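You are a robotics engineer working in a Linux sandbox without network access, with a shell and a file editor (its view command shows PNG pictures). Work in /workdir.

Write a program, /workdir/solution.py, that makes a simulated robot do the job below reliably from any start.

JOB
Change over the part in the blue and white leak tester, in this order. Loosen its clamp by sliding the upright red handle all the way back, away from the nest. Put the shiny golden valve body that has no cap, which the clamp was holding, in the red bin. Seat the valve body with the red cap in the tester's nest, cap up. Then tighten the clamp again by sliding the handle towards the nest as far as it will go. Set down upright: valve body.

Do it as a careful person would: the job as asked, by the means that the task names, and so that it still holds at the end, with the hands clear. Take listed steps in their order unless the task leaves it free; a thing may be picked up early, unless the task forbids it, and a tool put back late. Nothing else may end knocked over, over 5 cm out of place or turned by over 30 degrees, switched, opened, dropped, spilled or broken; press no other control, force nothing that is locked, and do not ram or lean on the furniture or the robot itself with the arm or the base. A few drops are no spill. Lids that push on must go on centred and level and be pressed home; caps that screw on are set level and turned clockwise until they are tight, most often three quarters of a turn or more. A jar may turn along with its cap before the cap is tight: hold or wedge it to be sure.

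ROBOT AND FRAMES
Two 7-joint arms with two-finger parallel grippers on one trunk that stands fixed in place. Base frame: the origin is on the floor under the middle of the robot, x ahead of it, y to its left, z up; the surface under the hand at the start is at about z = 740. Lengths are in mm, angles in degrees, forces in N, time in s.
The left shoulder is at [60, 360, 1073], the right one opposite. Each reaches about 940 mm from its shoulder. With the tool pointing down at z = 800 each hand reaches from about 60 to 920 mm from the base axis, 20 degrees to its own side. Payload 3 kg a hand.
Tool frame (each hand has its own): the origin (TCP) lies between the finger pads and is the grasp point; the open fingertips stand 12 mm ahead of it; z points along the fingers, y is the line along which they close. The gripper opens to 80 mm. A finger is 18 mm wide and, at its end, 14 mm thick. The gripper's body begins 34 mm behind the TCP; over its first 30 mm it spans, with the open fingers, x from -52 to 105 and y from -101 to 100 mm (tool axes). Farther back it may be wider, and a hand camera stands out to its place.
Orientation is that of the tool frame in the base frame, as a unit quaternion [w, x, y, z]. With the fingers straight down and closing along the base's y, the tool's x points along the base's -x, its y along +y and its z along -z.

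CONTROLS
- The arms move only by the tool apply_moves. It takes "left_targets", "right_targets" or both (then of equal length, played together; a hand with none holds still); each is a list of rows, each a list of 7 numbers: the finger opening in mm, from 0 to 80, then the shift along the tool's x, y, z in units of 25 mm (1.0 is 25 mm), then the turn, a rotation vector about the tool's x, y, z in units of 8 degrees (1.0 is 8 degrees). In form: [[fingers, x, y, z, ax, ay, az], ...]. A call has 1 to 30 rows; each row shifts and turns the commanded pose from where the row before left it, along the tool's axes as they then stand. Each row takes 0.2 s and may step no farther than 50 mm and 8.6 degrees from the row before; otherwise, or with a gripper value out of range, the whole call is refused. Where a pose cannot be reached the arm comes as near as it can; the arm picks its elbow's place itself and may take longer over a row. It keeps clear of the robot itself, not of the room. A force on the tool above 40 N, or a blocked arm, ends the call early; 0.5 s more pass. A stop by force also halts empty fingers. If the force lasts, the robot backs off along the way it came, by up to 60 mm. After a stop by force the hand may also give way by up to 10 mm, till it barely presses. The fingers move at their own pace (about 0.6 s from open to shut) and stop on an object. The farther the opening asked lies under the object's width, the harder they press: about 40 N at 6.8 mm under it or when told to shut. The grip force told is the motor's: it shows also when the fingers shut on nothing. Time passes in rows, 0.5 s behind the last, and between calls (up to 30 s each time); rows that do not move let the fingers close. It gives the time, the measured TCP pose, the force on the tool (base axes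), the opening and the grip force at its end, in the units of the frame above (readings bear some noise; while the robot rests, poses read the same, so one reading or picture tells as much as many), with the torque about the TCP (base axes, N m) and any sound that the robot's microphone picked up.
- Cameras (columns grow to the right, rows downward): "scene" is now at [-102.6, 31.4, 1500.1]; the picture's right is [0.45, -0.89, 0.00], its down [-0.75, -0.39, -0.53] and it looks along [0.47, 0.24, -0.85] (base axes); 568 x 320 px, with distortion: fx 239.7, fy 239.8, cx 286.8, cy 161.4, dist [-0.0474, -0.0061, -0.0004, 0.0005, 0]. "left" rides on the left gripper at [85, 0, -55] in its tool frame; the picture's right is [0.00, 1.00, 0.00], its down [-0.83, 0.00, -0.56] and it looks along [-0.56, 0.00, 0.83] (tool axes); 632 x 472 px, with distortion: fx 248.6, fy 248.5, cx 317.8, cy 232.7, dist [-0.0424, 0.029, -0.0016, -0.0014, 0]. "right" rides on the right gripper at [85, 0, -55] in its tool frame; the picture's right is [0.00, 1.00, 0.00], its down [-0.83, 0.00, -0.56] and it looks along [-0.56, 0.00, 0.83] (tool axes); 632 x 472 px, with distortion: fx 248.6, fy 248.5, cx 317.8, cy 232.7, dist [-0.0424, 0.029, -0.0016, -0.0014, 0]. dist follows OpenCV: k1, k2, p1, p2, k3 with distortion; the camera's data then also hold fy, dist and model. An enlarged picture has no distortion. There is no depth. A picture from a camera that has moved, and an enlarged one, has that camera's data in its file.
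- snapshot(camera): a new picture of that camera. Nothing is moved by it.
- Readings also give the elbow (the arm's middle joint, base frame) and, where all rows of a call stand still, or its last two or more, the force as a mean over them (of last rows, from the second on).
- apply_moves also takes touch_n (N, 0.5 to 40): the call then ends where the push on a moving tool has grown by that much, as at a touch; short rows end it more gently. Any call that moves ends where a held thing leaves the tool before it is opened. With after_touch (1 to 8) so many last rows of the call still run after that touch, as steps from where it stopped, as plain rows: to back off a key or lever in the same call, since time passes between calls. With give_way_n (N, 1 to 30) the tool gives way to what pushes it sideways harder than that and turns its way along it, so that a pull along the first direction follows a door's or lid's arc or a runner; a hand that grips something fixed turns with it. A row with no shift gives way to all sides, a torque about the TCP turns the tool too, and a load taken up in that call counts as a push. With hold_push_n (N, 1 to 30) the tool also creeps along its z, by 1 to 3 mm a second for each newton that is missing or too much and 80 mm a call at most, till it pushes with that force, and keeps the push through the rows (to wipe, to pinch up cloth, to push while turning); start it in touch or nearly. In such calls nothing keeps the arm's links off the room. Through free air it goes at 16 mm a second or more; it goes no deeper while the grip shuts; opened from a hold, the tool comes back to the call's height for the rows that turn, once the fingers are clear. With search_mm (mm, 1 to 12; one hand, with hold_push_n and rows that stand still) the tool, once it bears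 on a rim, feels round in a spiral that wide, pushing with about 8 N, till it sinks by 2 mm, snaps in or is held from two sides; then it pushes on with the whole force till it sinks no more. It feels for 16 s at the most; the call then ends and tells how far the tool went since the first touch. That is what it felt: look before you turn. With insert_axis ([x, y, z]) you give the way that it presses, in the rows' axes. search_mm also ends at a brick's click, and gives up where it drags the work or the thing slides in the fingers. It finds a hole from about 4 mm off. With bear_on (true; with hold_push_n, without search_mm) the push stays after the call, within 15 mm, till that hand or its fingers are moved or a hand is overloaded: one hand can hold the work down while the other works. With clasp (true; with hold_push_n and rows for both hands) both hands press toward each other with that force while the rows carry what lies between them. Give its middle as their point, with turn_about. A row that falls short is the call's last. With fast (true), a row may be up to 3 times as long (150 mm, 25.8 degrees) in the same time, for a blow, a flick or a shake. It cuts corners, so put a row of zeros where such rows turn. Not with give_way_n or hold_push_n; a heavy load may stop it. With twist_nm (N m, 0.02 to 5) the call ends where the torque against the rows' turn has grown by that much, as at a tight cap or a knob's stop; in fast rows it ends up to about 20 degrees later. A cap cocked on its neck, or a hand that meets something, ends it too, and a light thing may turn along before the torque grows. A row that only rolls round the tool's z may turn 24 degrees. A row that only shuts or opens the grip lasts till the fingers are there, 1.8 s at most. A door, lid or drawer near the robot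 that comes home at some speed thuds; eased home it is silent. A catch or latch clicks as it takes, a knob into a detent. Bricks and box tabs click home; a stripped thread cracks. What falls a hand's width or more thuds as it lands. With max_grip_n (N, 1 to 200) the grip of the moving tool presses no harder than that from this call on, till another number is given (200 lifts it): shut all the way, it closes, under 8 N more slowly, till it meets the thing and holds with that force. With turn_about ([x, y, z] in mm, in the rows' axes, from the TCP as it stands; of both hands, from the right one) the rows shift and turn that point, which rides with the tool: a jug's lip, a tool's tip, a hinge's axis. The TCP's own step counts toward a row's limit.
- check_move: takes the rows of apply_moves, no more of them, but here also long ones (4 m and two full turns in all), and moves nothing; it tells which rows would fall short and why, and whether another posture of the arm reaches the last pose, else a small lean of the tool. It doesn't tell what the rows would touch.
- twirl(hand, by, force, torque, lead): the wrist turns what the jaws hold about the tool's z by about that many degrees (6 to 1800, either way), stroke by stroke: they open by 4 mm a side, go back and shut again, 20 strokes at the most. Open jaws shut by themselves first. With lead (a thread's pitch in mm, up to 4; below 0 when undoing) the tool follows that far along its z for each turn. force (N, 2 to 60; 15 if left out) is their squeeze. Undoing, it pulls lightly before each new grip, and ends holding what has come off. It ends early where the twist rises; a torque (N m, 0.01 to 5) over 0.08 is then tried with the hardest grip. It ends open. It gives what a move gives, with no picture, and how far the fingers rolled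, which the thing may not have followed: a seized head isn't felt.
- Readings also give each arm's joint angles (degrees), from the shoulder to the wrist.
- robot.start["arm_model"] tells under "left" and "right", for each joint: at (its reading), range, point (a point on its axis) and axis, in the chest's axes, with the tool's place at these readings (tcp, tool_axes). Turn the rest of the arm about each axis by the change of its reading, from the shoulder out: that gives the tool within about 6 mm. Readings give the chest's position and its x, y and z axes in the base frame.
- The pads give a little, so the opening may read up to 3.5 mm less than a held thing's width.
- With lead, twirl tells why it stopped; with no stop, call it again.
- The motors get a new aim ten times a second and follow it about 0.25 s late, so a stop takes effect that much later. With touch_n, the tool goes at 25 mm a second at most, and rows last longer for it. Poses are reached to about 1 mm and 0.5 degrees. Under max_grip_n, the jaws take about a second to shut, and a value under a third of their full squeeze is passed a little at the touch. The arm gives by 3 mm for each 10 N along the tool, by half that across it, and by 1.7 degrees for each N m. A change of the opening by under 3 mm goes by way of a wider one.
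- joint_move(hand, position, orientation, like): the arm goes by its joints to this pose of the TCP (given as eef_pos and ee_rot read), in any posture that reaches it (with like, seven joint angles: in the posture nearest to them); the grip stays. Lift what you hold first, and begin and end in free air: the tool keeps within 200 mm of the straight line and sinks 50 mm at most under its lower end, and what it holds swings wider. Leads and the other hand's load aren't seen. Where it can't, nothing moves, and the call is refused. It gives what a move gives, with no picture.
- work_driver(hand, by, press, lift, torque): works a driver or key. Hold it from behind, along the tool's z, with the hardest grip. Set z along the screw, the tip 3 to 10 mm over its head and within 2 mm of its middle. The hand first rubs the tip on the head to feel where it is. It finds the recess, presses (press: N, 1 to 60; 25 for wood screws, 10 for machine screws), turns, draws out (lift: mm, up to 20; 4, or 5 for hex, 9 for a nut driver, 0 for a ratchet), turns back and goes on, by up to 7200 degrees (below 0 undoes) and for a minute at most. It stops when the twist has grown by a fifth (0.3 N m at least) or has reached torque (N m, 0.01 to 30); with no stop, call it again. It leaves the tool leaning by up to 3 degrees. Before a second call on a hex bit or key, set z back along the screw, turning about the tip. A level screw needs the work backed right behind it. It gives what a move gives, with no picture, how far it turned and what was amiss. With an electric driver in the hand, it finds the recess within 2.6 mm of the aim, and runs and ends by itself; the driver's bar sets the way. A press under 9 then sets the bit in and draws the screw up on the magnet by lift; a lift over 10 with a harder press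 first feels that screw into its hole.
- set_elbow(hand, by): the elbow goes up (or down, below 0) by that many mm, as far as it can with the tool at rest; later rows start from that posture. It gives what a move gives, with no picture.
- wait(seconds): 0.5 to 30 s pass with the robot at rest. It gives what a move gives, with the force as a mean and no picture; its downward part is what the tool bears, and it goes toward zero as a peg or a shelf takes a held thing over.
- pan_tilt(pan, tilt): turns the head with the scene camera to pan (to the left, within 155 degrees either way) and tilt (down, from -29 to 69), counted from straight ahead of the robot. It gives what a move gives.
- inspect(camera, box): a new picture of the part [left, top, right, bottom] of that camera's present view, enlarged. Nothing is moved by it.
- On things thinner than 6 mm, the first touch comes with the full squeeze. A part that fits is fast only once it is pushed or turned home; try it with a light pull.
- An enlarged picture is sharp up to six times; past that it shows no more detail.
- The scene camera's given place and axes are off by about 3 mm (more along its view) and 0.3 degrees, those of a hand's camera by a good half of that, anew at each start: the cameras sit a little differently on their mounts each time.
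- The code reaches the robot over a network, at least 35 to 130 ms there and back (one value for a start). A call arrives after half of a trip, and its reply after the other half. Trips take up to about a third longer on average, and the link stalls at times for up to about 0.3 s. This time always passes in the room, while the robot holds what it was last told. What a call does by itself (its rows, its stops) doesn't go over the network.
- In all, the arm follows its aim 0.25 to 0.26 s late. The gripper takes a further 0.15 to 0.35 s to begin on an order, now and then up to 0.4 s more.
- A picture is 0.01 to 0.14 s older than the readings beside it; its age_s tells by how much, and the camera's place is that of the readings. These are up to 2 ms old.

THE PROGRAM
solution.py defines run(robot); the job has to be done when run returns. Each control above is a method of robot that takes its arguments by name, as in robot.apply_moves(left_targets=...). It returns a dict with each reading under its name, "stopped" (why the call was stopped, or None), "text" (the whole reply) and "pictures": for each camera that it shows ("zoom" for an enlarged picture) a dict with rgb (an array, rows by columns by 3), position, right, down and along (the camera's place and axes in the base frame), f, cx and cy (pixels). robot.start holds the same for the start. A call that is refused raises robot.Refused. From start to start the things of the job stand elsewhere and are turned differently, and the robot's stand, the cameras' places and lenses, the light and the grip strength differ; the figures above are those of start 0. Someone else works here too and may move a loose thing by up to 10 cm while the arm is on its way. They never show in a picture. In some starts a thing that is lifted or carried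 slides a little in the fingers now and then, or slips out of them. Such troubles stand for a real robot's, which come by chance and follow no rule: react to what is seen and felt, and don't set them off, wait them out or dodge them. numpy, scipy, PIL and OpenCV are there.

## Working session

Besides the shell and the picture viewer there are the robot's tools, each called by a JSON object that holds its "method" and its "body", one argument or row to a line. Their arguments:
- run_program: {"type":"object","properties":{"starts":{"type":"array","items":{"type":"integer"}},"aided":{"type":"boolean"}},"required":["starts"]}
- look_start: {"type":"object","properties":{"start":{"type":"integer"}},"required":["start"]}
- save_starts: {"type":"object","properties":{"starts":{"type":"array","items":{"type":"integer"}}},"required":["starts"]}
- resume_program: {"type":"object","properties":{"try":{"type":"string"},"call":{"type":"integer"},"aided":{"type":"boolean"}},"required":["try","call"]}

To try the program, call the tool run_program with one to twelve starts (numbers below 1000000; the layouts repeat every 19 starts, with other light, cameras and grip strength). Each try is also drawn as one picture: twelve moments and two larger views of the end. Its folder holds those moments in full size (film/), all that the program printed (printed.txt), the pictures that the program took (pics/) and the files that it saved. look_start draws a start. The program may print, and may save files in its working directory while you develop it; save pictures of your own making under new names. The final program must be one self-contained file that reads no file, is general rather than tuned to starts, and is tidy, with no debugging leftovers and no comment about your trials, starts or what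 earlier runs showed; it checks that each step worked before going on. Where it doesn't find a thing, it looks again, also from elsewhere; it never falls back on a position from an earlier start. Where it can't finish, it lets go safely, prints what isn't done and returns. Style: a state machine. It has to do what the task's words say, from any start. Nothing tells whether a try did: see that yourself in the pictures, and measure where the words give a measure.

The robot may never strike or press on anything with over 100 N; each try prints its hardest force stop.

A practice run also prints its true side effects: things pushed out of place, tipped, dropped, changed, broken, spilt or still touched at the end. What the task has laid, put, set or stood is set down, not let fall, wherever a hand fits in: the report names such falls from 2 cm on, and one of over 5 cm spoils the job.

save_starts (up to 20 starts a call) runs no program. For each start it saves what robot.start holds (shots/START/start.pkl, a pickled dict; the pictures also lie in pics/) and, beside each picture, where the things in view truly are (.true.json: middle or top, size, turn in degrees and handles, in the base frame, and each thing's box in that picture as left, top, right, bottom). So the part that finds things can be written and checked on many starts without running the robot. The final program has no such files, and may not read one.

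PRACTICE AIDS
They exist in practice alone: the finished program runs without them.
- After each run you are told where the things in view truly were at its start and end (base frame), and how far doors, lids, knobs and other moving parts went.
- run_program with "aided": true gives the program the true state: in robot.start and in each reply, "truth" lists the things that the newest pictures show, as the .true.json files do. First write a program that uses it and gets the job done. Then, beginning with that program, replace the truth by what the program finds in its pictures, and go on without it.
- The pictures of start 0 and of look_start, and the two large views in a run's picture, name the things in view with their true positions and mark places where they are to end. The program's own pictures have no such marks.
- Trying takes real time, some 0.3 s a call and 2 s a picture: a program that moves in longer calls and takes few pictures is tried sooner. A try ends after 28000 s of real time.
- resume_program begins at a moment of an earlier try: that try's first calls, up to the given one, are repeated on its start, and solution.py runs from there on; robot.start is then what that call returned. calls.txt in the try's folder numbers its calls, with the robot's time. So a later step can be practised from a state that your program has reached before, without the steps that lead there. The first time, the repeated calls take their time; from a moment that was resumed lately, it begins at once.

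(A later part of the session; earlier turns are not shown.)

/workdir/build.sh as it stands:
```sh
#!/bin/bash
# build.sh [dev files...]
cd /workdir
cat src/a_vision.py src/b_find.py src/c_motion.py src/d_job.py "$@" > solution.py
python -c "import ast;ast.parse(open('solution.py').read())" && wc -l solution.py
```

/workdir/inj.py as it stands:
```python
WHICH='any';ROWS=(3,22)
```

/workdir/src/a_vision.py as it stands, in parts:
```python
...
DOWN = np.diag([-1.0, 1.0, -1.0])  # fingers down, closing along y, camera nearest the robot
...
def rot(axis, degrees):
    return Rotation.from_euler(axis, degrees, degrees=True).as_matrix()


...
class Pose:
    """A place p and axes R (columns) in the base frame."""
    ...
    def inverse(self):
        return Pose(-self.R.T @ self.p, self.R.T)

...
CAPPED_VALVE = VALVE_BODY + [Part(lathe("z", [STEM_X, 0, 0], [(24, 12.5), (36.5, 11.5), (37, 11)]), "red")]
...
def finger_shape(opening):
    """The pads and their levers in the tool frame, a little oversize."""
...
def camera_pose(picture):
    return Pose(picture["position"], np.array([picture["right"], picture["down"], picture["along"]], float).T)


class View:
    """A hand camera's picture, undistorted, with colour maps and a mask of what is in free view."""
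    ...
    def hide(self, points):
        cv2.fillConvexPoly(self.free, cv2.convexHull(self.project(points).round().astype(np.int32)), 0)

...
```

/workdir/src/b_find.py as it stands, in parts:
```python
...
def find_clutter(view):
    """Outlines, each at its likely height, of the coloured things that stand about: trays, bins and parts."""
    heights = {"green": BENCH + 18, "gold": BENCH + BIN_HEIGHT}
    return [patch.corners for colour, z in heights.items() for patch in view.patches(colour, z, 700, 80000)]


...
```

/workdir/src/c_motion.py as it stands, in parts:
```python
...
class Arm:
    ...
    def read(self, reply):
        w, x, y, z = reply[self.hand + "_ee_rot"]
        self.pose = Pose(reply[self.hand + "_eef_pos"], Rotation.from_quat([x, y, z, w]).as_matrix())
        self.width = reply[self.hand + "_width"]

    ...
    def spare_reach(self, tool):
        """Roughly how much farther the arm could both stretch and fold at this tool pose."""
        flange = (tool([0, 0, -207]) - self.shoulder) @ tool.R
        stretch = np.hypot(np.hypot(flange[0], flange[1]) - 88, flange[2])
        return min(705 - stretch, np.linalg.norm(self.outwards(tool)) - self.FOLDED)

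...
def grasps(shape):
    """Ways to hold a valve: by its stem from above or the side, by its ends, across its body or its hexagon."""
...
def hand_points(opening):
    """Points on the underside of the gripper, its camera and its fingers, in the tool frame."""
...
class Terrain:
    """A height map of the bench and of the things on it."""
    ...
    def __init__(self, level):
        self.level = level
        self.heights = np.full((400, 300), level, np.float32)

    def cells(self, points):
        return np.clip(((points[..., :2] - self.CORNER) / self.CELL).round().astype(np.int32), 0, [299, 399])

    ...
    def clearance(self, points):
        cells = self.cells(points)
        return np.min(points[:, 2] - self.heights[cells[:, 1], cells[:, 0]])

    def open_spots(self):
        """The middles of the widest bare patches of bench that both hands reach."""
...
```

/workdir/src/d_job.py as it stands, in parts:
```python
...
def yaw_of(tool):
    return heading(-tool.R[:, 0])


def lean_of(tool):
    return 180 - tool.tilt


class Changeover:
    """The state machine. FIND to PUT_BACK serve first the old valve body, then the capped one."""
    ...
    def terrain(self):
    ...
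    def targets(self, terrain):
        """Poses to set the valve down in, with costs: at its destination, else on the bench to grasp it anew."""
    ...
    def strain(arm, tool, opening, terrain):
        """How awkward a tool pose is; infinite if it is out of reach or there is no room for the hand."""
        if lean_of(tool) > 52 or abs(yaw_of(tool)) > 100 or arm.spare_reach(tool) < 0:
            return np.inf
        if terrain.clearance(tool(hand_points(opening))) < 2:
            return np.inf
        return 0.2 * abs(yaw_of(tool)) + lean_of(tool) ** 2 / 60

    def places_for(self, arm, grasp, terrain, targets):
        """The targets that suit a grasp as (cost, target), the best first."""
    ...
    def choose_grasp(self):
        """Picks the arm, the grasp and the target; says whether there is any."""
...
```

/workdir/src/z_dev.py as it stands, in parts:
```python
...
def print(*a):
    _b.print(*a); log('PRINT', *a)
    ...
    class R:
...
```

View /workdir/runs/020_start42/film.png

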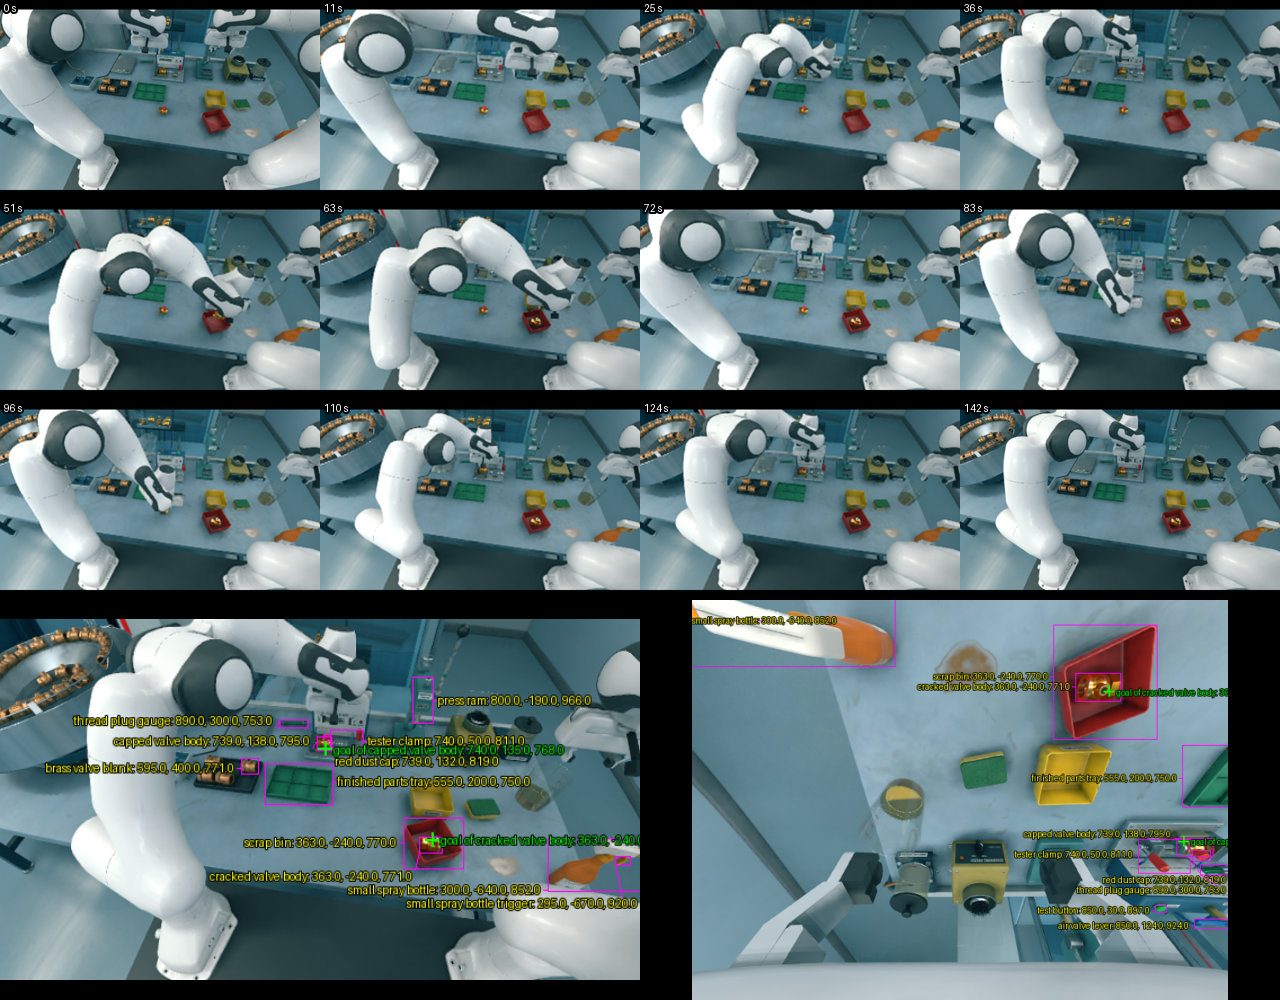

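```bash
cd /workdir && cat runs/020_start42/log.txt | cut -c1-210 | sed -n 120,175p; grep -n "left the tool" -B2 -A3 runs/020_start42/calls.txt | cut -c1-400
```

```text
  86.0 PUT_BACK valve ([401.   80.  760.1] yaw -89.9 tilt 0.0)
  87.1     l 1 to [401.5  73.6 878.3] yaw 0 lean 0 err [0. 0. 0.] w 13.90 F [0.60, 0.10, -0.20]  
  88.5     l 4 to [401.5  73.6 920. ] yaw 0 lean 0 err [-0.2  0.   0.7] w 13.90 F [-0.60, 0.90, 0.20]  
  88.5     cpu 0.0
  88.5 FIND valve ([400.9  79.7 842.9] yaw -90.9 tilt 0.1)
  90.9     l 6 to [320.9  79.7 930. ] yaw -0 lean 0 err [ 1.1  0.1 -1. ] w 80.20 F [-0.20, -0.10, -0.80]  
  90.9     look 20 [-0.7  0.3 -0. ]
  93.0     l 7 to [450.9  79.7 930. ] yaw -0 lean 0 err [ 0.1 -0.2 -1. ] w 80.20 F [1.00, -0.20, 0.30]  
  93.0     look 21 [-0.7  0.3 -0. ]
  93.0     bin None
  93.0     fit_valve 2 capped [([399.1  72.8 759.7] yaw -91.1 tilt 1.2), 0.83]
  93.0     EXAMINED ([399.1  72.8 759.7] yaw -91.1 tilt 1.2) true None
  93.0     cpu 0.4
  93.0 PLAN valve ([399.1  72.8 759.7] yaw -91.1 tilt 1.2)
  93.0     chose True left 37.30 pick yaw -1 lean 0 target ([739.3 133.9 789.6] yaw -89.8 tilt 0.0) put yaw 0 lean 0
  93.0     cpu 0.0
  93.0 TAKE valve ([399.1  72.8 759.7] yaw -91.1 tilt 0.0)
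  96.2     l 7 to [399.   66.8 821.2] yaw -1 lean 0 err [-0.5 -0.4 -0.6] w 37.80 F [-1.00, -0.20, -0.10]  
  96.2     look 22 [-0.7  0.3 -0. ]
  96.2     valve fit [([399.3  73.1 760.1] yaw -91.7 tilt 0.4), 0.90] moved [0.1 0.3 0.4]
  97.3     l 2 to [399.1  67.1 821.6] yaw -2 lean 0 err [0.7 0.5 0.5] w 37.80 F [0.00, 0.00, -0.10]  
  99.3     l 7 to [399.1  67.1 795.6] yaw -2 lean 0 err [ 0.7 -0.1  0.7] w 37.80 F [-0.30, 0.00, -0.10]  
 100.5     l 1 to [399.1  67.1 795.6] yaw -2 lean 0 err [ 0.7 -0.1  0.6] w 24.60 F [-0.20, 0.30, -0.60]  
 100.5     look 23 [-0.7  0.3 -0. ]
 100.5     valve fit [([399.4  73.  760.7] yaw -91.9 tilt 1.2), 0.77] moved [ 0.3  0.3 -0. ]
 100.5     valve fit [([398.9  72.8 760.7] yaw -92.9 tilt 0.1), 0.77] moved [-0.1  0.1 -0. ]
 100.5     LOAD same ([398.9  72.8 760.7] yaw -92.9 tilt 0.1) true None
 100.5     cpu 0.2
 100.5 CARRY valve ([399.3  73.1 760.1] yaw -91.7 tilt 0.0)
 102.6     l 7 to [399.1  67.1 879.2] yaw -2 lean 0 err [ 0.2 -0.1  0.2] w 24.60 F [0.50, 0.70, -2.70]  
 102.6     look 24 [-0.7  0.3 -0. ]
 102.6     valve fit [([399.1  73.4 843.9] yaw -91.7 tilt 1.4), 0.83] moved [0.4 0.3 0.1]
 102.6     valve fit [([398.6  73.2 843.8] yaw -92.8 tilt 0.1), 0.78] moved [-0.   0.1 -0. ]
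 102.6     LOAD same ([398.6  73.2 843.8] yaw -92.8 tilt 0.1) true None
 106.8     l 17 to [740.4 127.8 879.1] yaw 2 lean 0 err [-0.3  0.3  0.5] w 24.60 F [-0.50, 0.30, -3.50]  
 106.8     look 25 [-0.7  0.3 -0. ]
 106.8     valve fit [([739.  134.  844.4] yaw -89.2 tilt 1.0), 0.88] moved [-0.2 -0.   0.5]
 106.8     valve fit [([738.7 133.9 844.3] yaw -90.0 tilt 0.1), 0.92] moved [-0.5 -0.1  0.4]
 106.8     LOAD same ([738.7 133.9 844.3] yaw -90.0 tilt 0.1) true None
 106.8     cpu 0.2
 106.8 SET_DOWN valve ([399.3  73.1 760.1] yaw -91.7 tilt 0.0)
 107.9     l 2 to [740.9 127.9 878.7] yaw 2 lean 0 err [ 0.6 -0.7 -0.5] w 24.60 F [-0.40, -0.10, -2.80]  
 110.1     l 8 to [740.9 127.9 843.4] yaw 2 lean 0 err [1.2 0.1 0.4] w 24.60 F [-0.40, -0.30, -1.90]  
 111.1     l 2 to [740.9 127.9 843.4] yaw 2 lean 0 err [0.2 0.  0.6] w 24.60 F [-0.30, 0.40, -3.80]  
 113.3     l 16 to [740.9 127.9 795.4] yaw 2 lean 0 err [ 0.2 -0.1 28.9] w 24.60 F [-0.30, -0.20, -2.80] TOUCH 
 114.4     l 10 to [740.9 127.9 795.4] yaw 2 lean 0 err [-0.2 -0.1 28.9] w 24.60 F [0.90, 0.30, -2.80] TOUCH 
 115.6     l 1 to [740.7 127.8 824.3] yaw 1 lean 1 err [ 0.1 -0.1  0.2] w 39.30 F [-0.10, 0.70, -0.50]  
 117.6     l 7 to [740.8 127.5 920. ] yaw 1 lean 1 err [ 0.5  0.2 -0.8] w 39.30 F [-0.30, -0.40, 0.60]  
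 117.6     cpu 0.0
 117.6 FIND valve ([739.1 134.  788.6] yaw -90.1 tilt 0.2)
 120.2     l 8 to [569.3 134.  930. ] yaw -0 lean 0 err [-0.4  0.8  1. ] w 80.10 F [0.30, 0.00, -0.20]  
 120.2     look 26 [-0.7  0.3 -0. ]
 122.3     l 7 to [699.3 134.  930. ] yaw -0 lean 0 err [-0.1  0.2  0.6] w 80.10 F [-1.00, 0.10, -0.10]  
 122.3     look 27 [-0.7  0.3 -0. ]
 122.3     bin None
 122.3     fit_valve 2 capped [([739.  133.6 788.8] yaw -88.9 tilt 1.0), 0.91]
```

```bash
cd /workdir && for s in 33 34 38; do echo == $s; grep -n "PRINT\|chose\|EXAMINED\|  bin \|PLAN" runs/019_start$s/log.txt | cut -c1-220 | head -24; done
```

```text
== 33
10:   8.3     bin ([523.2 -36.6 740. ] yaw 8.7 tilt 0.0)
34:  31.4     bin None
37:  31.4     EXAMINED ([740.8 134.5 786.9] yaw -90.5 tilt 2.3) true [[740.00, 135.00, 795.00], -90.00, 0]
39:  31.4 PLAN valve ([740.8 134.5 786.9] yaw -90.5 tilt 2.3)
40:  31.4     chose True left 30.70 pick yaw -0 lean 0 target ([523.3 -36.6 764.8] yaw -89.8 tilt 0.0) put yaw 0 lean 0
65:  44.5     bin ([523.9 -37.5 740. ] yaw 8.9 tilt 0.0)
81:  60.3     bin ([524.1 -37.6 740. ] yaw 8.9 tilt 0.0)
84:  60.3     EXAMINED ([524.9 -36.9 765.7] yaw -89.3 tilt 1.2) true [[525.00, -37.00, 771.00], -89.00, 0]
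95:  68.1     bin None
97:  68.1     EXAMINED ([401.1  79.7 759.4] yaw -89.9 tilt 0.4) true [[400.00, 80.00, 767.00], -90.00, 0]
99:  68.1 PLAN valve ([401.1  79.7 759.4] yaw -89.9 tilt 0.4)
100:  68.1     chose True left 37.30 pick yaw 0 lean 0 target ([739.6 133.9 788.7] yaw -89.8 tilt 0.0) put yaw 0 lean 0
119:  82.2 PRINT INJECTED DROP capped [701. 129. 879.]
121:  82.2 PRINT CARRY: the held thing left the tool
131:  89.2     bin None
133:  89.2     EXAMINED ([654.8 124.4 761. ] yaw -91.3 tilt 60.8) true [[649.00, 125.00, 764.00], -91.00, 60]
135:  89.2 PLAN valve ([654.8 124.4 761. ] yaw -91.3 tilt 60.8)
140:  93.6     bin ([523.6 -36.9 740. ] yaw 8.8 tilt 0.0)
141:  93.6     chose False left
143:  93.6 PRINT PLAN: there is no room to grasp the valve body
150:  99.2     bin None
152:  99.2     EXAMINED ([654.7 124.5 760.5] yaw -91.2 tilt 61.0) true [[649.00, 125.00, 764.00], -91.00, 60]
154:  99.2 PLAN valve ([654.7 124.5 760.5] yaw -91.2 tilt 61.0)
159: 103.6     bin ([523.5 -37.2 740. ] yaw 8.7 tilt 0.0)
== 34
10:   8.5     bin None
13:  11.2     bin ([325.7  -9.4 740. ] yaw 8.6 tilt 0.0)
37:  35.7     bin None
40:  35.7     EXAMINED ([741.4 184.7 785.7] yaw -90.0 tilt 2.4) true [[740.00, 185.00, 795.00], -90.00, 0]
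42:  35.7 PLAN valve ([741.4 184.7 785.7] yaw -90.0 tilt 2.4)
43:  35.7     chose True left 30.70 pick yaw -0 lean 0 target ([325.7  -9.4 764.8] yaw -89.9 tilt 0.0) put yaw 0 lean 0
68:  50.5     bin ([325.4  -8.4 740. ] yaw 8.7 tilt 0.0)
84:  67.5     bin ([326.1  -8.4 740. ] yaw 8.8 tilt 0.0)
87:  67.5     EXAMINED ([326.2  -9.  765. ] yaw -89.7 tilt 2.3) true [[326.00, -9.00, 771.00], -89.00, 0]
99:  76.2     bin None
101:  76.2     EXAMINED ([400.6 129.9 759.5] yaw -89.8 tilt 0.8) true [[400.00, 130.00, 767.00], -90.00, 0]
103:  76.2 PLAN valve ([400.6 129.9 759.5] yaw -89.8 tilt 0.8)
104:  76.2     chose True left 37.30 pick yaw 0 lean 0 target ([739.4 184.5 789. ] yaw -89.9 tilt 0.0) put yaw 0 lean 0
124:  89.2 PRINT INJECTED DROP capped [425. 130. 875.]
126:  89.2 PRINT CARRY: the held thing left the tool
136:  97.1     bin None
138:  97.1     EXAMINED ([467.5 133.4 761.1] yaw -88.4 tilt 108.3) true [[473.00, 134.00, 760.00], -88.00, 107]
140:  97.1 PLAN valve ([467.5 133.4 761.1] yaw -88.4 tilt 108.3)
145: 101.4     bin None
148: 104.0     bin ([326.3 -10.  740. ] yaw 8.6 tilt 0.0)
149: 104.0     chose False left
151: 104.0 PRINT PLAN: there is no room to grasp the valve body
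158: 110.4     bin None
160: 110.4     EXAMINED ([467.1 133.4 761. ] yaw -87.9 tilt 107.3) true [[473.00, 134.00, 760.00], -88.00, 107]
== 38
10:   9.0     bin ([521.4 -13.1 740. ] yaw 41.8 tilt 0.0)
34:  33.5     bin None
37:  33.5     EXAMINED ([791.7 184.5 785.3] yaw -90.7 tilt 0.9) true [[790.00, 185.00, 795.00], -90.00, 0]
39:  33.5 PLAN valve ([791.7 184.5 785.3] yaw -90.7 tilt 0.9)
40:  33.5     chose True left 30.70 pick yaw -1 lean 0 target ([521.4 -13.1 764.8] yaw -90.1 tilt 0.0) put yaw -0 lean 0
67:  49.4     bin ([522.4 -14.5 740. ] yaw 41.7 tilt 0.0)
83:  65.7     bin ([522.9 -14.5 740. ] yaw 41.6 tilt 0.0)
86:  65.7     EXAMINED ([522.2 -12.  764. ] yaw -88.8 tilt 2.3) true [[522.00, -11.00, 771.00], -88.00, 0]
98:  73.8     bin ([523.3 -14.7 740. ] yaw 41.8 tilt 0.1)
100:  73.8     EXAMINED ([451.5 129.5 759.1] yaw -90.1 tilt 1.2) true [[450.00, 130.00, 767.00], -90.00, 0]
102:  73.8 PLAN valve ([451.5 129.5 759.1] yaw -90.1 tilt 1.2)
103:  73.8     chose True left 37.30 pick yaw -0 lean 0 target ([790.5 184.3 788.3] yaw -90.1 tilt 0.0) put yaw -0 lean 0
123:  85.8 PRINT INJECTED DROP capped [449. 126. 880.]
125:  85.8 PRINT CARRY: the held thing left the tool
135:  92.6     bin ([529.8 -20.5 740. ] yaw 45.6 tilt 0.0)
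136:  92.6     EXAMINED None true [[390.00, 18.00, 764.00], 123.00, 60]
146: 100.2     bin ([528.7 -21.7 740. ] yaw 46.6 tilt 0.0)
148: 100.2     EXAMINED ([387.4  14.9 759. ] yaw 122.7 tilt 57.7) true [[390.00, 18.00, 764.00], 123.00, 60]
150: 100.2 PLAN valve ([387.4  14.9 759. ] yaw 122.7 tilt 57.7)
155: 104.3     bin ([528.6 -19.8 740. ] yaw 45.6 tilt 0.0)
156: 104.3     chose False left
158: 104.3 PRINT PLAN: there is no room to grasp the valve body
165: 110.4     bin ([528.5 -21.6 740. ] yaw 46.4 tilt 0.0)
167: 110.4     EXAMINED ([387.2  14.9 759.3] yaw 122.9 tilt 58.0) true [[390.00, 18.00, 764.00], 123.00, 60]
```

```bash
cd /workdir && cat > t25.py <<'EOF'
import glob,sys,time,collections,json
from PIL import Image
for f in sorted(glob.glob('/workdir/src/[a-d]_*.py')):exec(open(f).read())
def load(run,n,hand='left'):
    j=json.load(open(f'runs/{run}/pics/{n:03d}_{hand}.json'));j['rgb']=np.array(Image.open(f'runs/{run}/pics/{n:03d}_{hand}.png').convert('RGB'))
    cam=camera_pose(j)
    mount=Pose([85,0,-55],np.array([[0,1,0],[-0.83,0,-0.56],[-0.56,0,0.83]]).T)
    u,s,vt=np.linalg.svd(mount.R);mount.R=u@vt
    tool=cam*mount.inverse();v=View(j,tool)
    for p in finger_shape(80):v.hide(tool(p))
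    return v
def mk(side):
    a=Arm.__new__(Arm);a.hand='left' if side>0 else 'right';a.shoulder=np.array([60,360*side,1073.]);a.aim=Pose([500,0,950],DOWN);a.reaches=lambda w:True;return a
def case(run,N,binp,biny,valve):
    c=Changeover.__new__(Changeover);c.left,c.right=mk(1),mk(-1);c.arm=c.left;c.use=lambda a:setattr(c,'arm',a)
    c.tester=Pose(N,np.eye(3));c.slide=0;c.bin=Pose([*binp,740],rot('z',biny));c.shape=CAPPED_VALVE
    ns=[int(f[-13:-10]) for f in sorted(glob.glob(f'runs/{run}/pics/*_left.json'))]
    ov=[n for n in ns if n and abs(load(run,n).tool.p-[520,60,1080]).max()<8]
    c.view=load(run,ov[-1]);c.clutter=find_clutter(c.view);c.valve=valve
    return c
if __name__=='__main__':
  for run,N,b,by,p,yaw,roll in [('019_start33',[740,135,768],[523,-37],8.8,[654.8,124.4,761],-91.3,-60),('019_start34',[740,185,768],[326,-9],8.6,[467.5,133.4,761],-88.4,107),('019_start38',[790,185,768],[528.6,-20],45.6,[387.4,14.9,760],122.7,60)]:
    c=case(run,N,b,by,Pose(p,rot('z',yaw)@rot('x',roll)))
    print(run,'stem',c.valve.R[:,2].round(2))
    for k in c.clutter:print('   clutter',k.min(0).round(),k.max(0).round())
    t=c.terrain();print('   spots',t.open_spots())
    print('   ',c.choose_grasp())
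    im=((t.heights-740).clip(0,120)*2).astype(np.uint8)
    im=cv2.cvtColor(im,cv2.COLOR_GRAY2BGR);cv2.circle(im,tuple(int(x) for x in t.cells(c.valve.p)),5,(0,255,255),1)
    cv2.imwrite(f'v/terr_{run}.png',cv2.resize(im[100:330,60:260].transpose(1,0,2)[::-1,::-1].copy(),None,fx=2,fy=2,interpolation=cv2.INTER_NEAREST))
EOF
python t25.py; python -c "
import cv2,numpy as np,glob
cv2.imwrite('/workdir/v/terr.png',np.hstack([cv2.imread(f) for f in sorted(glob.glob('/workdir/v/terr_019*'))]))"; grep -c check_move runs/019_start3[348]/calls.txt
```

```text
019_start33 stem [ 0.87 -0.02  0.5 ]
   clutter [479.  87. 758.] [627. 306. 758.]
   clutter [ 495. -461.  758.] [ 570. -392.  758.]
   clutter [1051.   -9.  758.] [1098.   29.  758.]
   clutter [ 468. -353.  800.] [ 595. -158.  800.]
   clutter [500. -63. 800.] [538.  -2. 800.]
   clutter [498. 389. 800.] [543. 505. 800.]
   clutter [559. 450. 800.] [601. 537. 800.]
   clutter [561. 332. 800.] [603. 403. 800.]
   clutter [616.  93. 800.] [654. 144. 800.]
   clutter [ 724. -571.  800.] [ 913. -307.  800.]
   spots [array([360., 100., 740.]), array([360., 180., 740.]), array([ 360., -120.,  740.])]
    True
019_start34 stem [-0.96 -0.03 -0.29]
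   clutter [481. 140. 758.] [630. 362. 758.]
   clutter [ 492. -439.  758.] [ 571. -334.  758.]
   clutter [1042.   75.  758.] [1088.  110.  758.]
   clutter [323. -31. 800.] [359.  25. 800.]
   clutter [447. 102. 800.] [488. 156. 800.]
   clutter [ 465. -260.  800.] [ 592. -112.  800.]
   clutter [ 485. -301.  800.] [ 539. -271.  800.]
   clutter [496. 436. 800.] [535. 509. 800.]
   clutter [558. 380. 800.] [597. 453. 800.]
   clutter [ 719. -506.  800.] [ 911. -259.  800.]
   spots [array([520.,  20., 740.]), array([360., 200., 740.]), array([ 360., -240.,  740.])]
    True
019_start38 stem [0.73 0.47 0.5 ]
   clutter [530. 137. 758.] [680. 358. 758.]
   clutter [ 544. -449.  758.] [ 624. -339.  758.]
   clutter [366.  -9. 800.] [420.  46. 800.]
   clutter [ 512. -265.  800.] [ 644. -115.  800.]
   clutter [528. -47. 800.] [582.  16. 800.]
   clutter [ 529. -307.  800.] [ 585. -276.  800.]
   clutter [544. 435. 800.] [585. 525. 800.]
   clutter [607. 378. 800.] [649. 453. 800.]
   clutter [609. 496. 800.] [647. 556. 800.]
   clutter [ 766. -517.  800.] [ 941. -263.  800.]
   spots [array([360., 120., 740.]), array([ 360., -160.,  740.]), array([380., 200., 740.])]
    True
runs/019_start33/calls.txt:2
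runs/019_start34/calls.txt:2
runs/019_start38/calls.txt:2
```

```bash
cd /workdir && python - <<'EOF'
import pickle,glob,numpy as np
for f in sorted(glob.glob('shots/*/start.pkl'))[:6]:
    s=pickle.load(open(f,'rb'));print(f,s['arm_model']['left']['point'][0],s['arm_model']['right']['point'][0],s['chest position'],s['chest axes'][0])
EOF
diff <(sed -n '1,/^def run/p' runs/019_start38/solution.py) <(sed -n '1,/^def run/p' solution.py); sed -n 148,160p runs/019_start38/log.txt | cut -c1-200; tail -30 runs/019_start38/calls.txt | cut -c1-200 | head -12
```

```text
shots/0/start.pkl [60.0, 360.0, 0.0] [60.0, -360.0, 0.0] [-0.0, -0.2, 1073.1] [1.0, -0.0002, 0.0]
shots/1/start.pkl [60.0, 360.0, 0.0] [60.0, -360.0, 0.0] [-0.0, -0.1, 1073.0] [1.0, -0.0002, 0.0]
shots/10/start.pkl [60.0, 360.0, 0.0] [60.0, -360.0, 0.0] [-0.0, 0.1, 1073.0] [1.0, -0.0002, 0.0]
shots/11/start.pkl [60.0, 360.0, 0.0] [60.0, -360.0, 0.0] [-0.1, -0.0, 1073.0] [1.0, -0.0002, 0.0]
shots/12/start.pkl [60.0, 360.0, 0.0] [60.0, -360.0, 0.0] [-0.0, -0.0, 1073.1] [1.0, -0.0002, 0.0]
shots/13/start.pkl [60.0, 360.0, 0.0] [60.0, -360.0, 0.0] [-0.0, -0.1, 1073.0] [1.0, 0.0, 0.0]
 100.2     EXAMINED ([387.4  14.9 759. ] yaw 122.7 tilt 57.7) true [[390.00, 18.00, 764.00], 123.00, 60]
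 100.2     cpu 1.2
 100.2 PLAN valve ([387.4  14.9 759. ] yaw 122.7 tilt 57.7)
 102.8     l 8 to [ 520.   60. 1080.] yaw -0 lean 10 err [0.4 2.8 0.1] w 79.80 F [-0.10, -0.40, 0.90]  
 102.8     look 25 [-0.7 -0.5 -0.7]
 104.3     l 4 to [ 520.   60. 1080.] yaw -0 lean 10 err [0.4 2.7 0.1] w 79.80 F [0.70, 0.90, 0.50]  
 104.3     look 26 [-0.7 -0.5 -0.8]
 104.3     bin ([528.6 -19.8 740. ] yaw 45.6 tilt 0.0)
 104.3     chose False left
 104.3     cpu 0.3
 104.3 PRINT PLAN: there is no room to grasp the valve body
 105.7     l 3 to [ 520.   60. 1080.] yaw -0 lean 10 err [0.4 2.6 0.1] w 79.80 F [-1.00, 0.00, 0.40]  
 105.7 FIND valve ([387.4  14.9 759. ] yaw 122.7 tilt 57.7)
92 120.7 s apply_moves
93 120.8 s snapshot
94 123.3 s apply_moves
95 123.4 s snapshot
96 124.9 s apply_moves
97 125.0 s snapshot
98 126.3 s apply_moves
99 128.8 s apply_moves
100 128.9 s snapshot
101 130.9 s apply_moves
102 131.0 s snapshot
103 133.5 s apply_moves
```

```bash
cd /workdir && grep -h "tester \[" runs/019_start3[348]/log.txt | cut -c1-120; cat > t26.py <<'EOF'
from t25 import *
for run,N,b,by,p,yaw,roll in [('019_start33',[739.6,133.9,767.9],[523,-37],8.8,[654.8,124.4,761],-91.3,60),('019_start34',[739.4,184.5,768.2],[326,-9],8.6,[467.5,133.4,761],-88.4,-107),('019_start38',[790.5,184.3,767.5],[528.6,-20],45.6,[387.4,14.9,759],122.7,57.7)]:
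    c=case(run,N,b,by,Pose(p,rot('z',yaw)@rot('x',roll)))
    print(run,'stem',c.valve.R[:,2].round(2),c.choose_grasp())
    t=c.terrain();tg=c.targets(t)
    for arm in (c.left,c.right):
      for g in grasps(c.shape):
        tool=c.valve*g.pose
        if lean_of(tool)<=52:
            s=c.strain(arm,tool,g.opening,t)
            print('  ',arm.hand,g.width,'yaw %.0f lean %.0f reach %.0f clear %.0f'%(yaw_of(tool),lean_of(tool),arm.spare_reach(tool),t.clearance(tool(hand_points(g.opening)))),len(c.places_for(arm,g,t,tg)) if s<np.inf else '') if abs(yaw_of(tool))<100 and arm is c.left else 0
EOF
python t26.py
```

```text
   5.3     tester [([739.4 133.9 768. ] yaw -0.0 tilt 0.0), 27.11, 0.92]
  10.8     tester [([739.8 133.9 768. ] yaw 0.1 tilt 0.0), 27.66, 0.89]
  27.2     tester [([739.6 133.9 767.9] yaw 0.2 tilt 0.0), 0.48, 0.89]
   5.2     tester [([740.2 185.4 766.7] yaw -0.2 tilt 0.0), 26.72, 0.86]
  14.8     tester [([739.5 184.9 767.6] yaw 0.1 tilt 0.0), 27.23, 0.91]
  31.3     tester [([739.4 184.5 768.2] yaw 0.1 tilt 0.0), 0.47, 0.94]
   5.8     tester [([790.5 183.4 766.8] yaw 0.0 tilt 0.0), 27.10, 0.92]
  11.7     tester [([790.4 184.3 767.5] yaw -0.1 tilt 0.0), 27.40, 0.87]
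  29.3     tester [([790.5 184.3 767.5] yaw -0.1 tilt 0.0), 0.45, 0.91]
019_start33 stem [-0.87  0.02  0.5 ] False
   left 24.3 yaw -1 lean 45 reach 148 clear -56 
   left 24.3 yaw -1 lean 32 reach 189 clear -27 
   left 24.3 yaw -1 lean 50 reach -11 clear -38 
   left 24.3 yaw -1 lean 30 reach 63 clear 6 0
   left 24.3 yaw -1 lean 10 reach 137 clear 12 0
   left 54.0 yaw -1 lean 50 reach -43 clear -61 
   left 54.0 yaw -1 lean 40 reach -5 clear -49 
   left 54.0 yaw -1 lean 30 reach 34 clear -37 
   left 54.0 yaw -1 lean 20 reach 73 clear -25 
   left 54.0 yaw -1 lean 10 reach 111 clear -15 
   left 54.0 yaw -1 lean 0 reach 145 clear -5 
   left 54.0 yaw -1 lean 10 reach 176 clear -6 
   left 54.0 yaw -1 lean 20 reach 200 clear -20 
   left 54.0 yaw -1 lean 30 reach 214 clear -36 
   left 54.0 yaw -1 lean 40 reach 180 clear -57 
   left 54.0 yaw -1 lean 50 reach 150 clear -79 
   left 37.5 yaw 89 lean 30 reach 42 clear -68 
   left 37.5 yaw 99 lean 36 reach 65 clear -82 
   left 37.5 yaw 78 lean 36 reach 21 clear -88 
   left 37.5 yaw 89 lean 30 reach 209 clear -24 
   left 37.5 yaw 78 lean 36 reach 188 clear -31 
   left 37.5 yaw 99 lean 36 reach 196 clear -73 
   left 37.5 yaw -91 lean 30 reach 42 clear -68 
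   left 37.5 yaw -81 lean 36 reach 65 clear -81 
   left 37.5 yaw -91 lean 30 reach 209 clear -24 
   left 37.5 yaw -81 lean 36 reach 196 clear -31 
019_start34 stem [ 0.96  0.03 -0.29] False
   left 24.3 yaw 2 lean 37 reach 158 clear -17 
   left 24.3 yaw 2 lean 17 reach 230 clear -16 
   left 24.3 yaw 2 lean 3 reach 184 clear -14 
   left 54.0 yaw 2 lean 47 reach 150 clear -4 
   left 54.0 yaw 2 lean 37 reach 187 clear 7 0
   left 54.0 yaw 2 lean 27 reach 224 clear 10 0
   left 54.0 yaw 2 lean 17 reach 236 clear 12 0
   left 54.0 yaw 2 lean 7 reach 195 clear 20 0
   left 54.0 yaw 2 lean 3 reach 154 clear 5 0
   left 54.0 yaw 2 lean 13 reach 115 clear -10 
   left 54.0 yaw 2 lean 23 reach 79 clear -25 
   left 54.0 yaw 2 lean 33 reach 47 clear -42 
   left 54.0 yaw 2 lean 43 reach 21 clear -64 
   left 37.5 yaw 92 lean 17 reach 225 clear -16 
   left 37.5 yaw 98 lean 26 reach 190 clear -18 
   left 37.5 yaw 86 lean 26 reach 234 clear -18 
   left 37.5 yaw 92 lean 43 reach 9 clear -73 
   left 37.5 yaw 78 lean 47 reach -37 clear -34 
   left 37.5 yaw -88 lean 17 reach 225 clear -16 
   left 37.5 yaw -82 lean 26 reach 190 clear -18 
   left 37.5 yaw -94 lean 26 reach 234 clear -18 
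   left 37.5 yaw -88 lean 43 reach 9 clear -24 
   left 37.5 yaw -74 lean 47 reach 85 clear -64 
019_start38 stem [0.71 0.46 0.53] True
   left 37.5 yaw -57 lean 32 reach 191 clear -8 
   left 37.5 yaw -46 lean 37 reach 212 clear -19 
   left 37.5 yaw -68 lean 37 reach 100 clear -24 
   left 37.5 yaw -57 lean 28 reach 232 clear -53 
   left 37.5 yaw -67 lean 34 reach 184 clear -59 
   left 37.5 yaw -48 lean 34 reach 147 clear -46 
   left 24.3 yaw 33 lean 43 reach 245 clear -30 
   left 24.3 yaw 33 lean 30 reach 223 clear -13 
   left 24.3 yaw 33 lean 32 reach 162 clear 21 12
   left 24.3 yaw 33 lean 12 reach 165 clear 10 15
   left 54.0 yaw 33 lean 42 reach 177 clear -4 
   left 54.0 yaw 33 lean 32 reach 171 clear 15 9
   left 54.0 yaw 33 lean 22 reach 167 clear 16 10
   left 54.0 yaw 33 lean 12 reach 168 clear 11 15
   left 54.0 yaw 33 lean 2 reach 174 clear 6 15
   left 54.0 yaw 33 lean 8 reach 184 clear -2 
   left 54.0 yaw 33 lean 18 reach 198 clear -13 
   left 54.0 yaw 33 lean 28 reach 215 clear -24 
   left 54.0 yaw 33 lean 38 reach 233 clear -36 
   left 54.0 yaw 33 lean 48 reach 236 clear -49 
```

```bash
cd /workdir && python - <<'EOF'
from t25 import *
for z in (739.5,739.9,740.2,739.513):
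    print(z,len(Terrain(np.float64(z)).open_spots()))
EOF
sed -i 's/self.heights = np.full((400, 300), level, np.float32)/self.heights = np.full((400, 300), level, float)/' src/c_motion.py && python t26.py | grep start; python - <<'EOF'
import os;os.chdir('/workdir')
from t25 import *
for z in (739.5,739.9,740.2,739.513):
    print(z,len(Terrain(np.float64(z)).open_spots()))
EOF
```

```text
739.5 3
739.9 0
740.2 0
739.513 0
019_start33 stem [-0.87  0.02  0.5 ] True
019_start34 stem [ 0.96  0.03 -0.29] True
019_start38 stem [0.71 0.46 0.53] True
739.5 3
739.9 3
740.2 3
739.513 3<string>:197: RuntimeWarning: overflow encountered in multiply
<string>:197: RuntimeWarning: overflow encountered in multiply
```

```bash
cd /workdir && ./build.sh src/z_dev.py inj.py src/y_drop.py
```

```text
1202 solution.py
```

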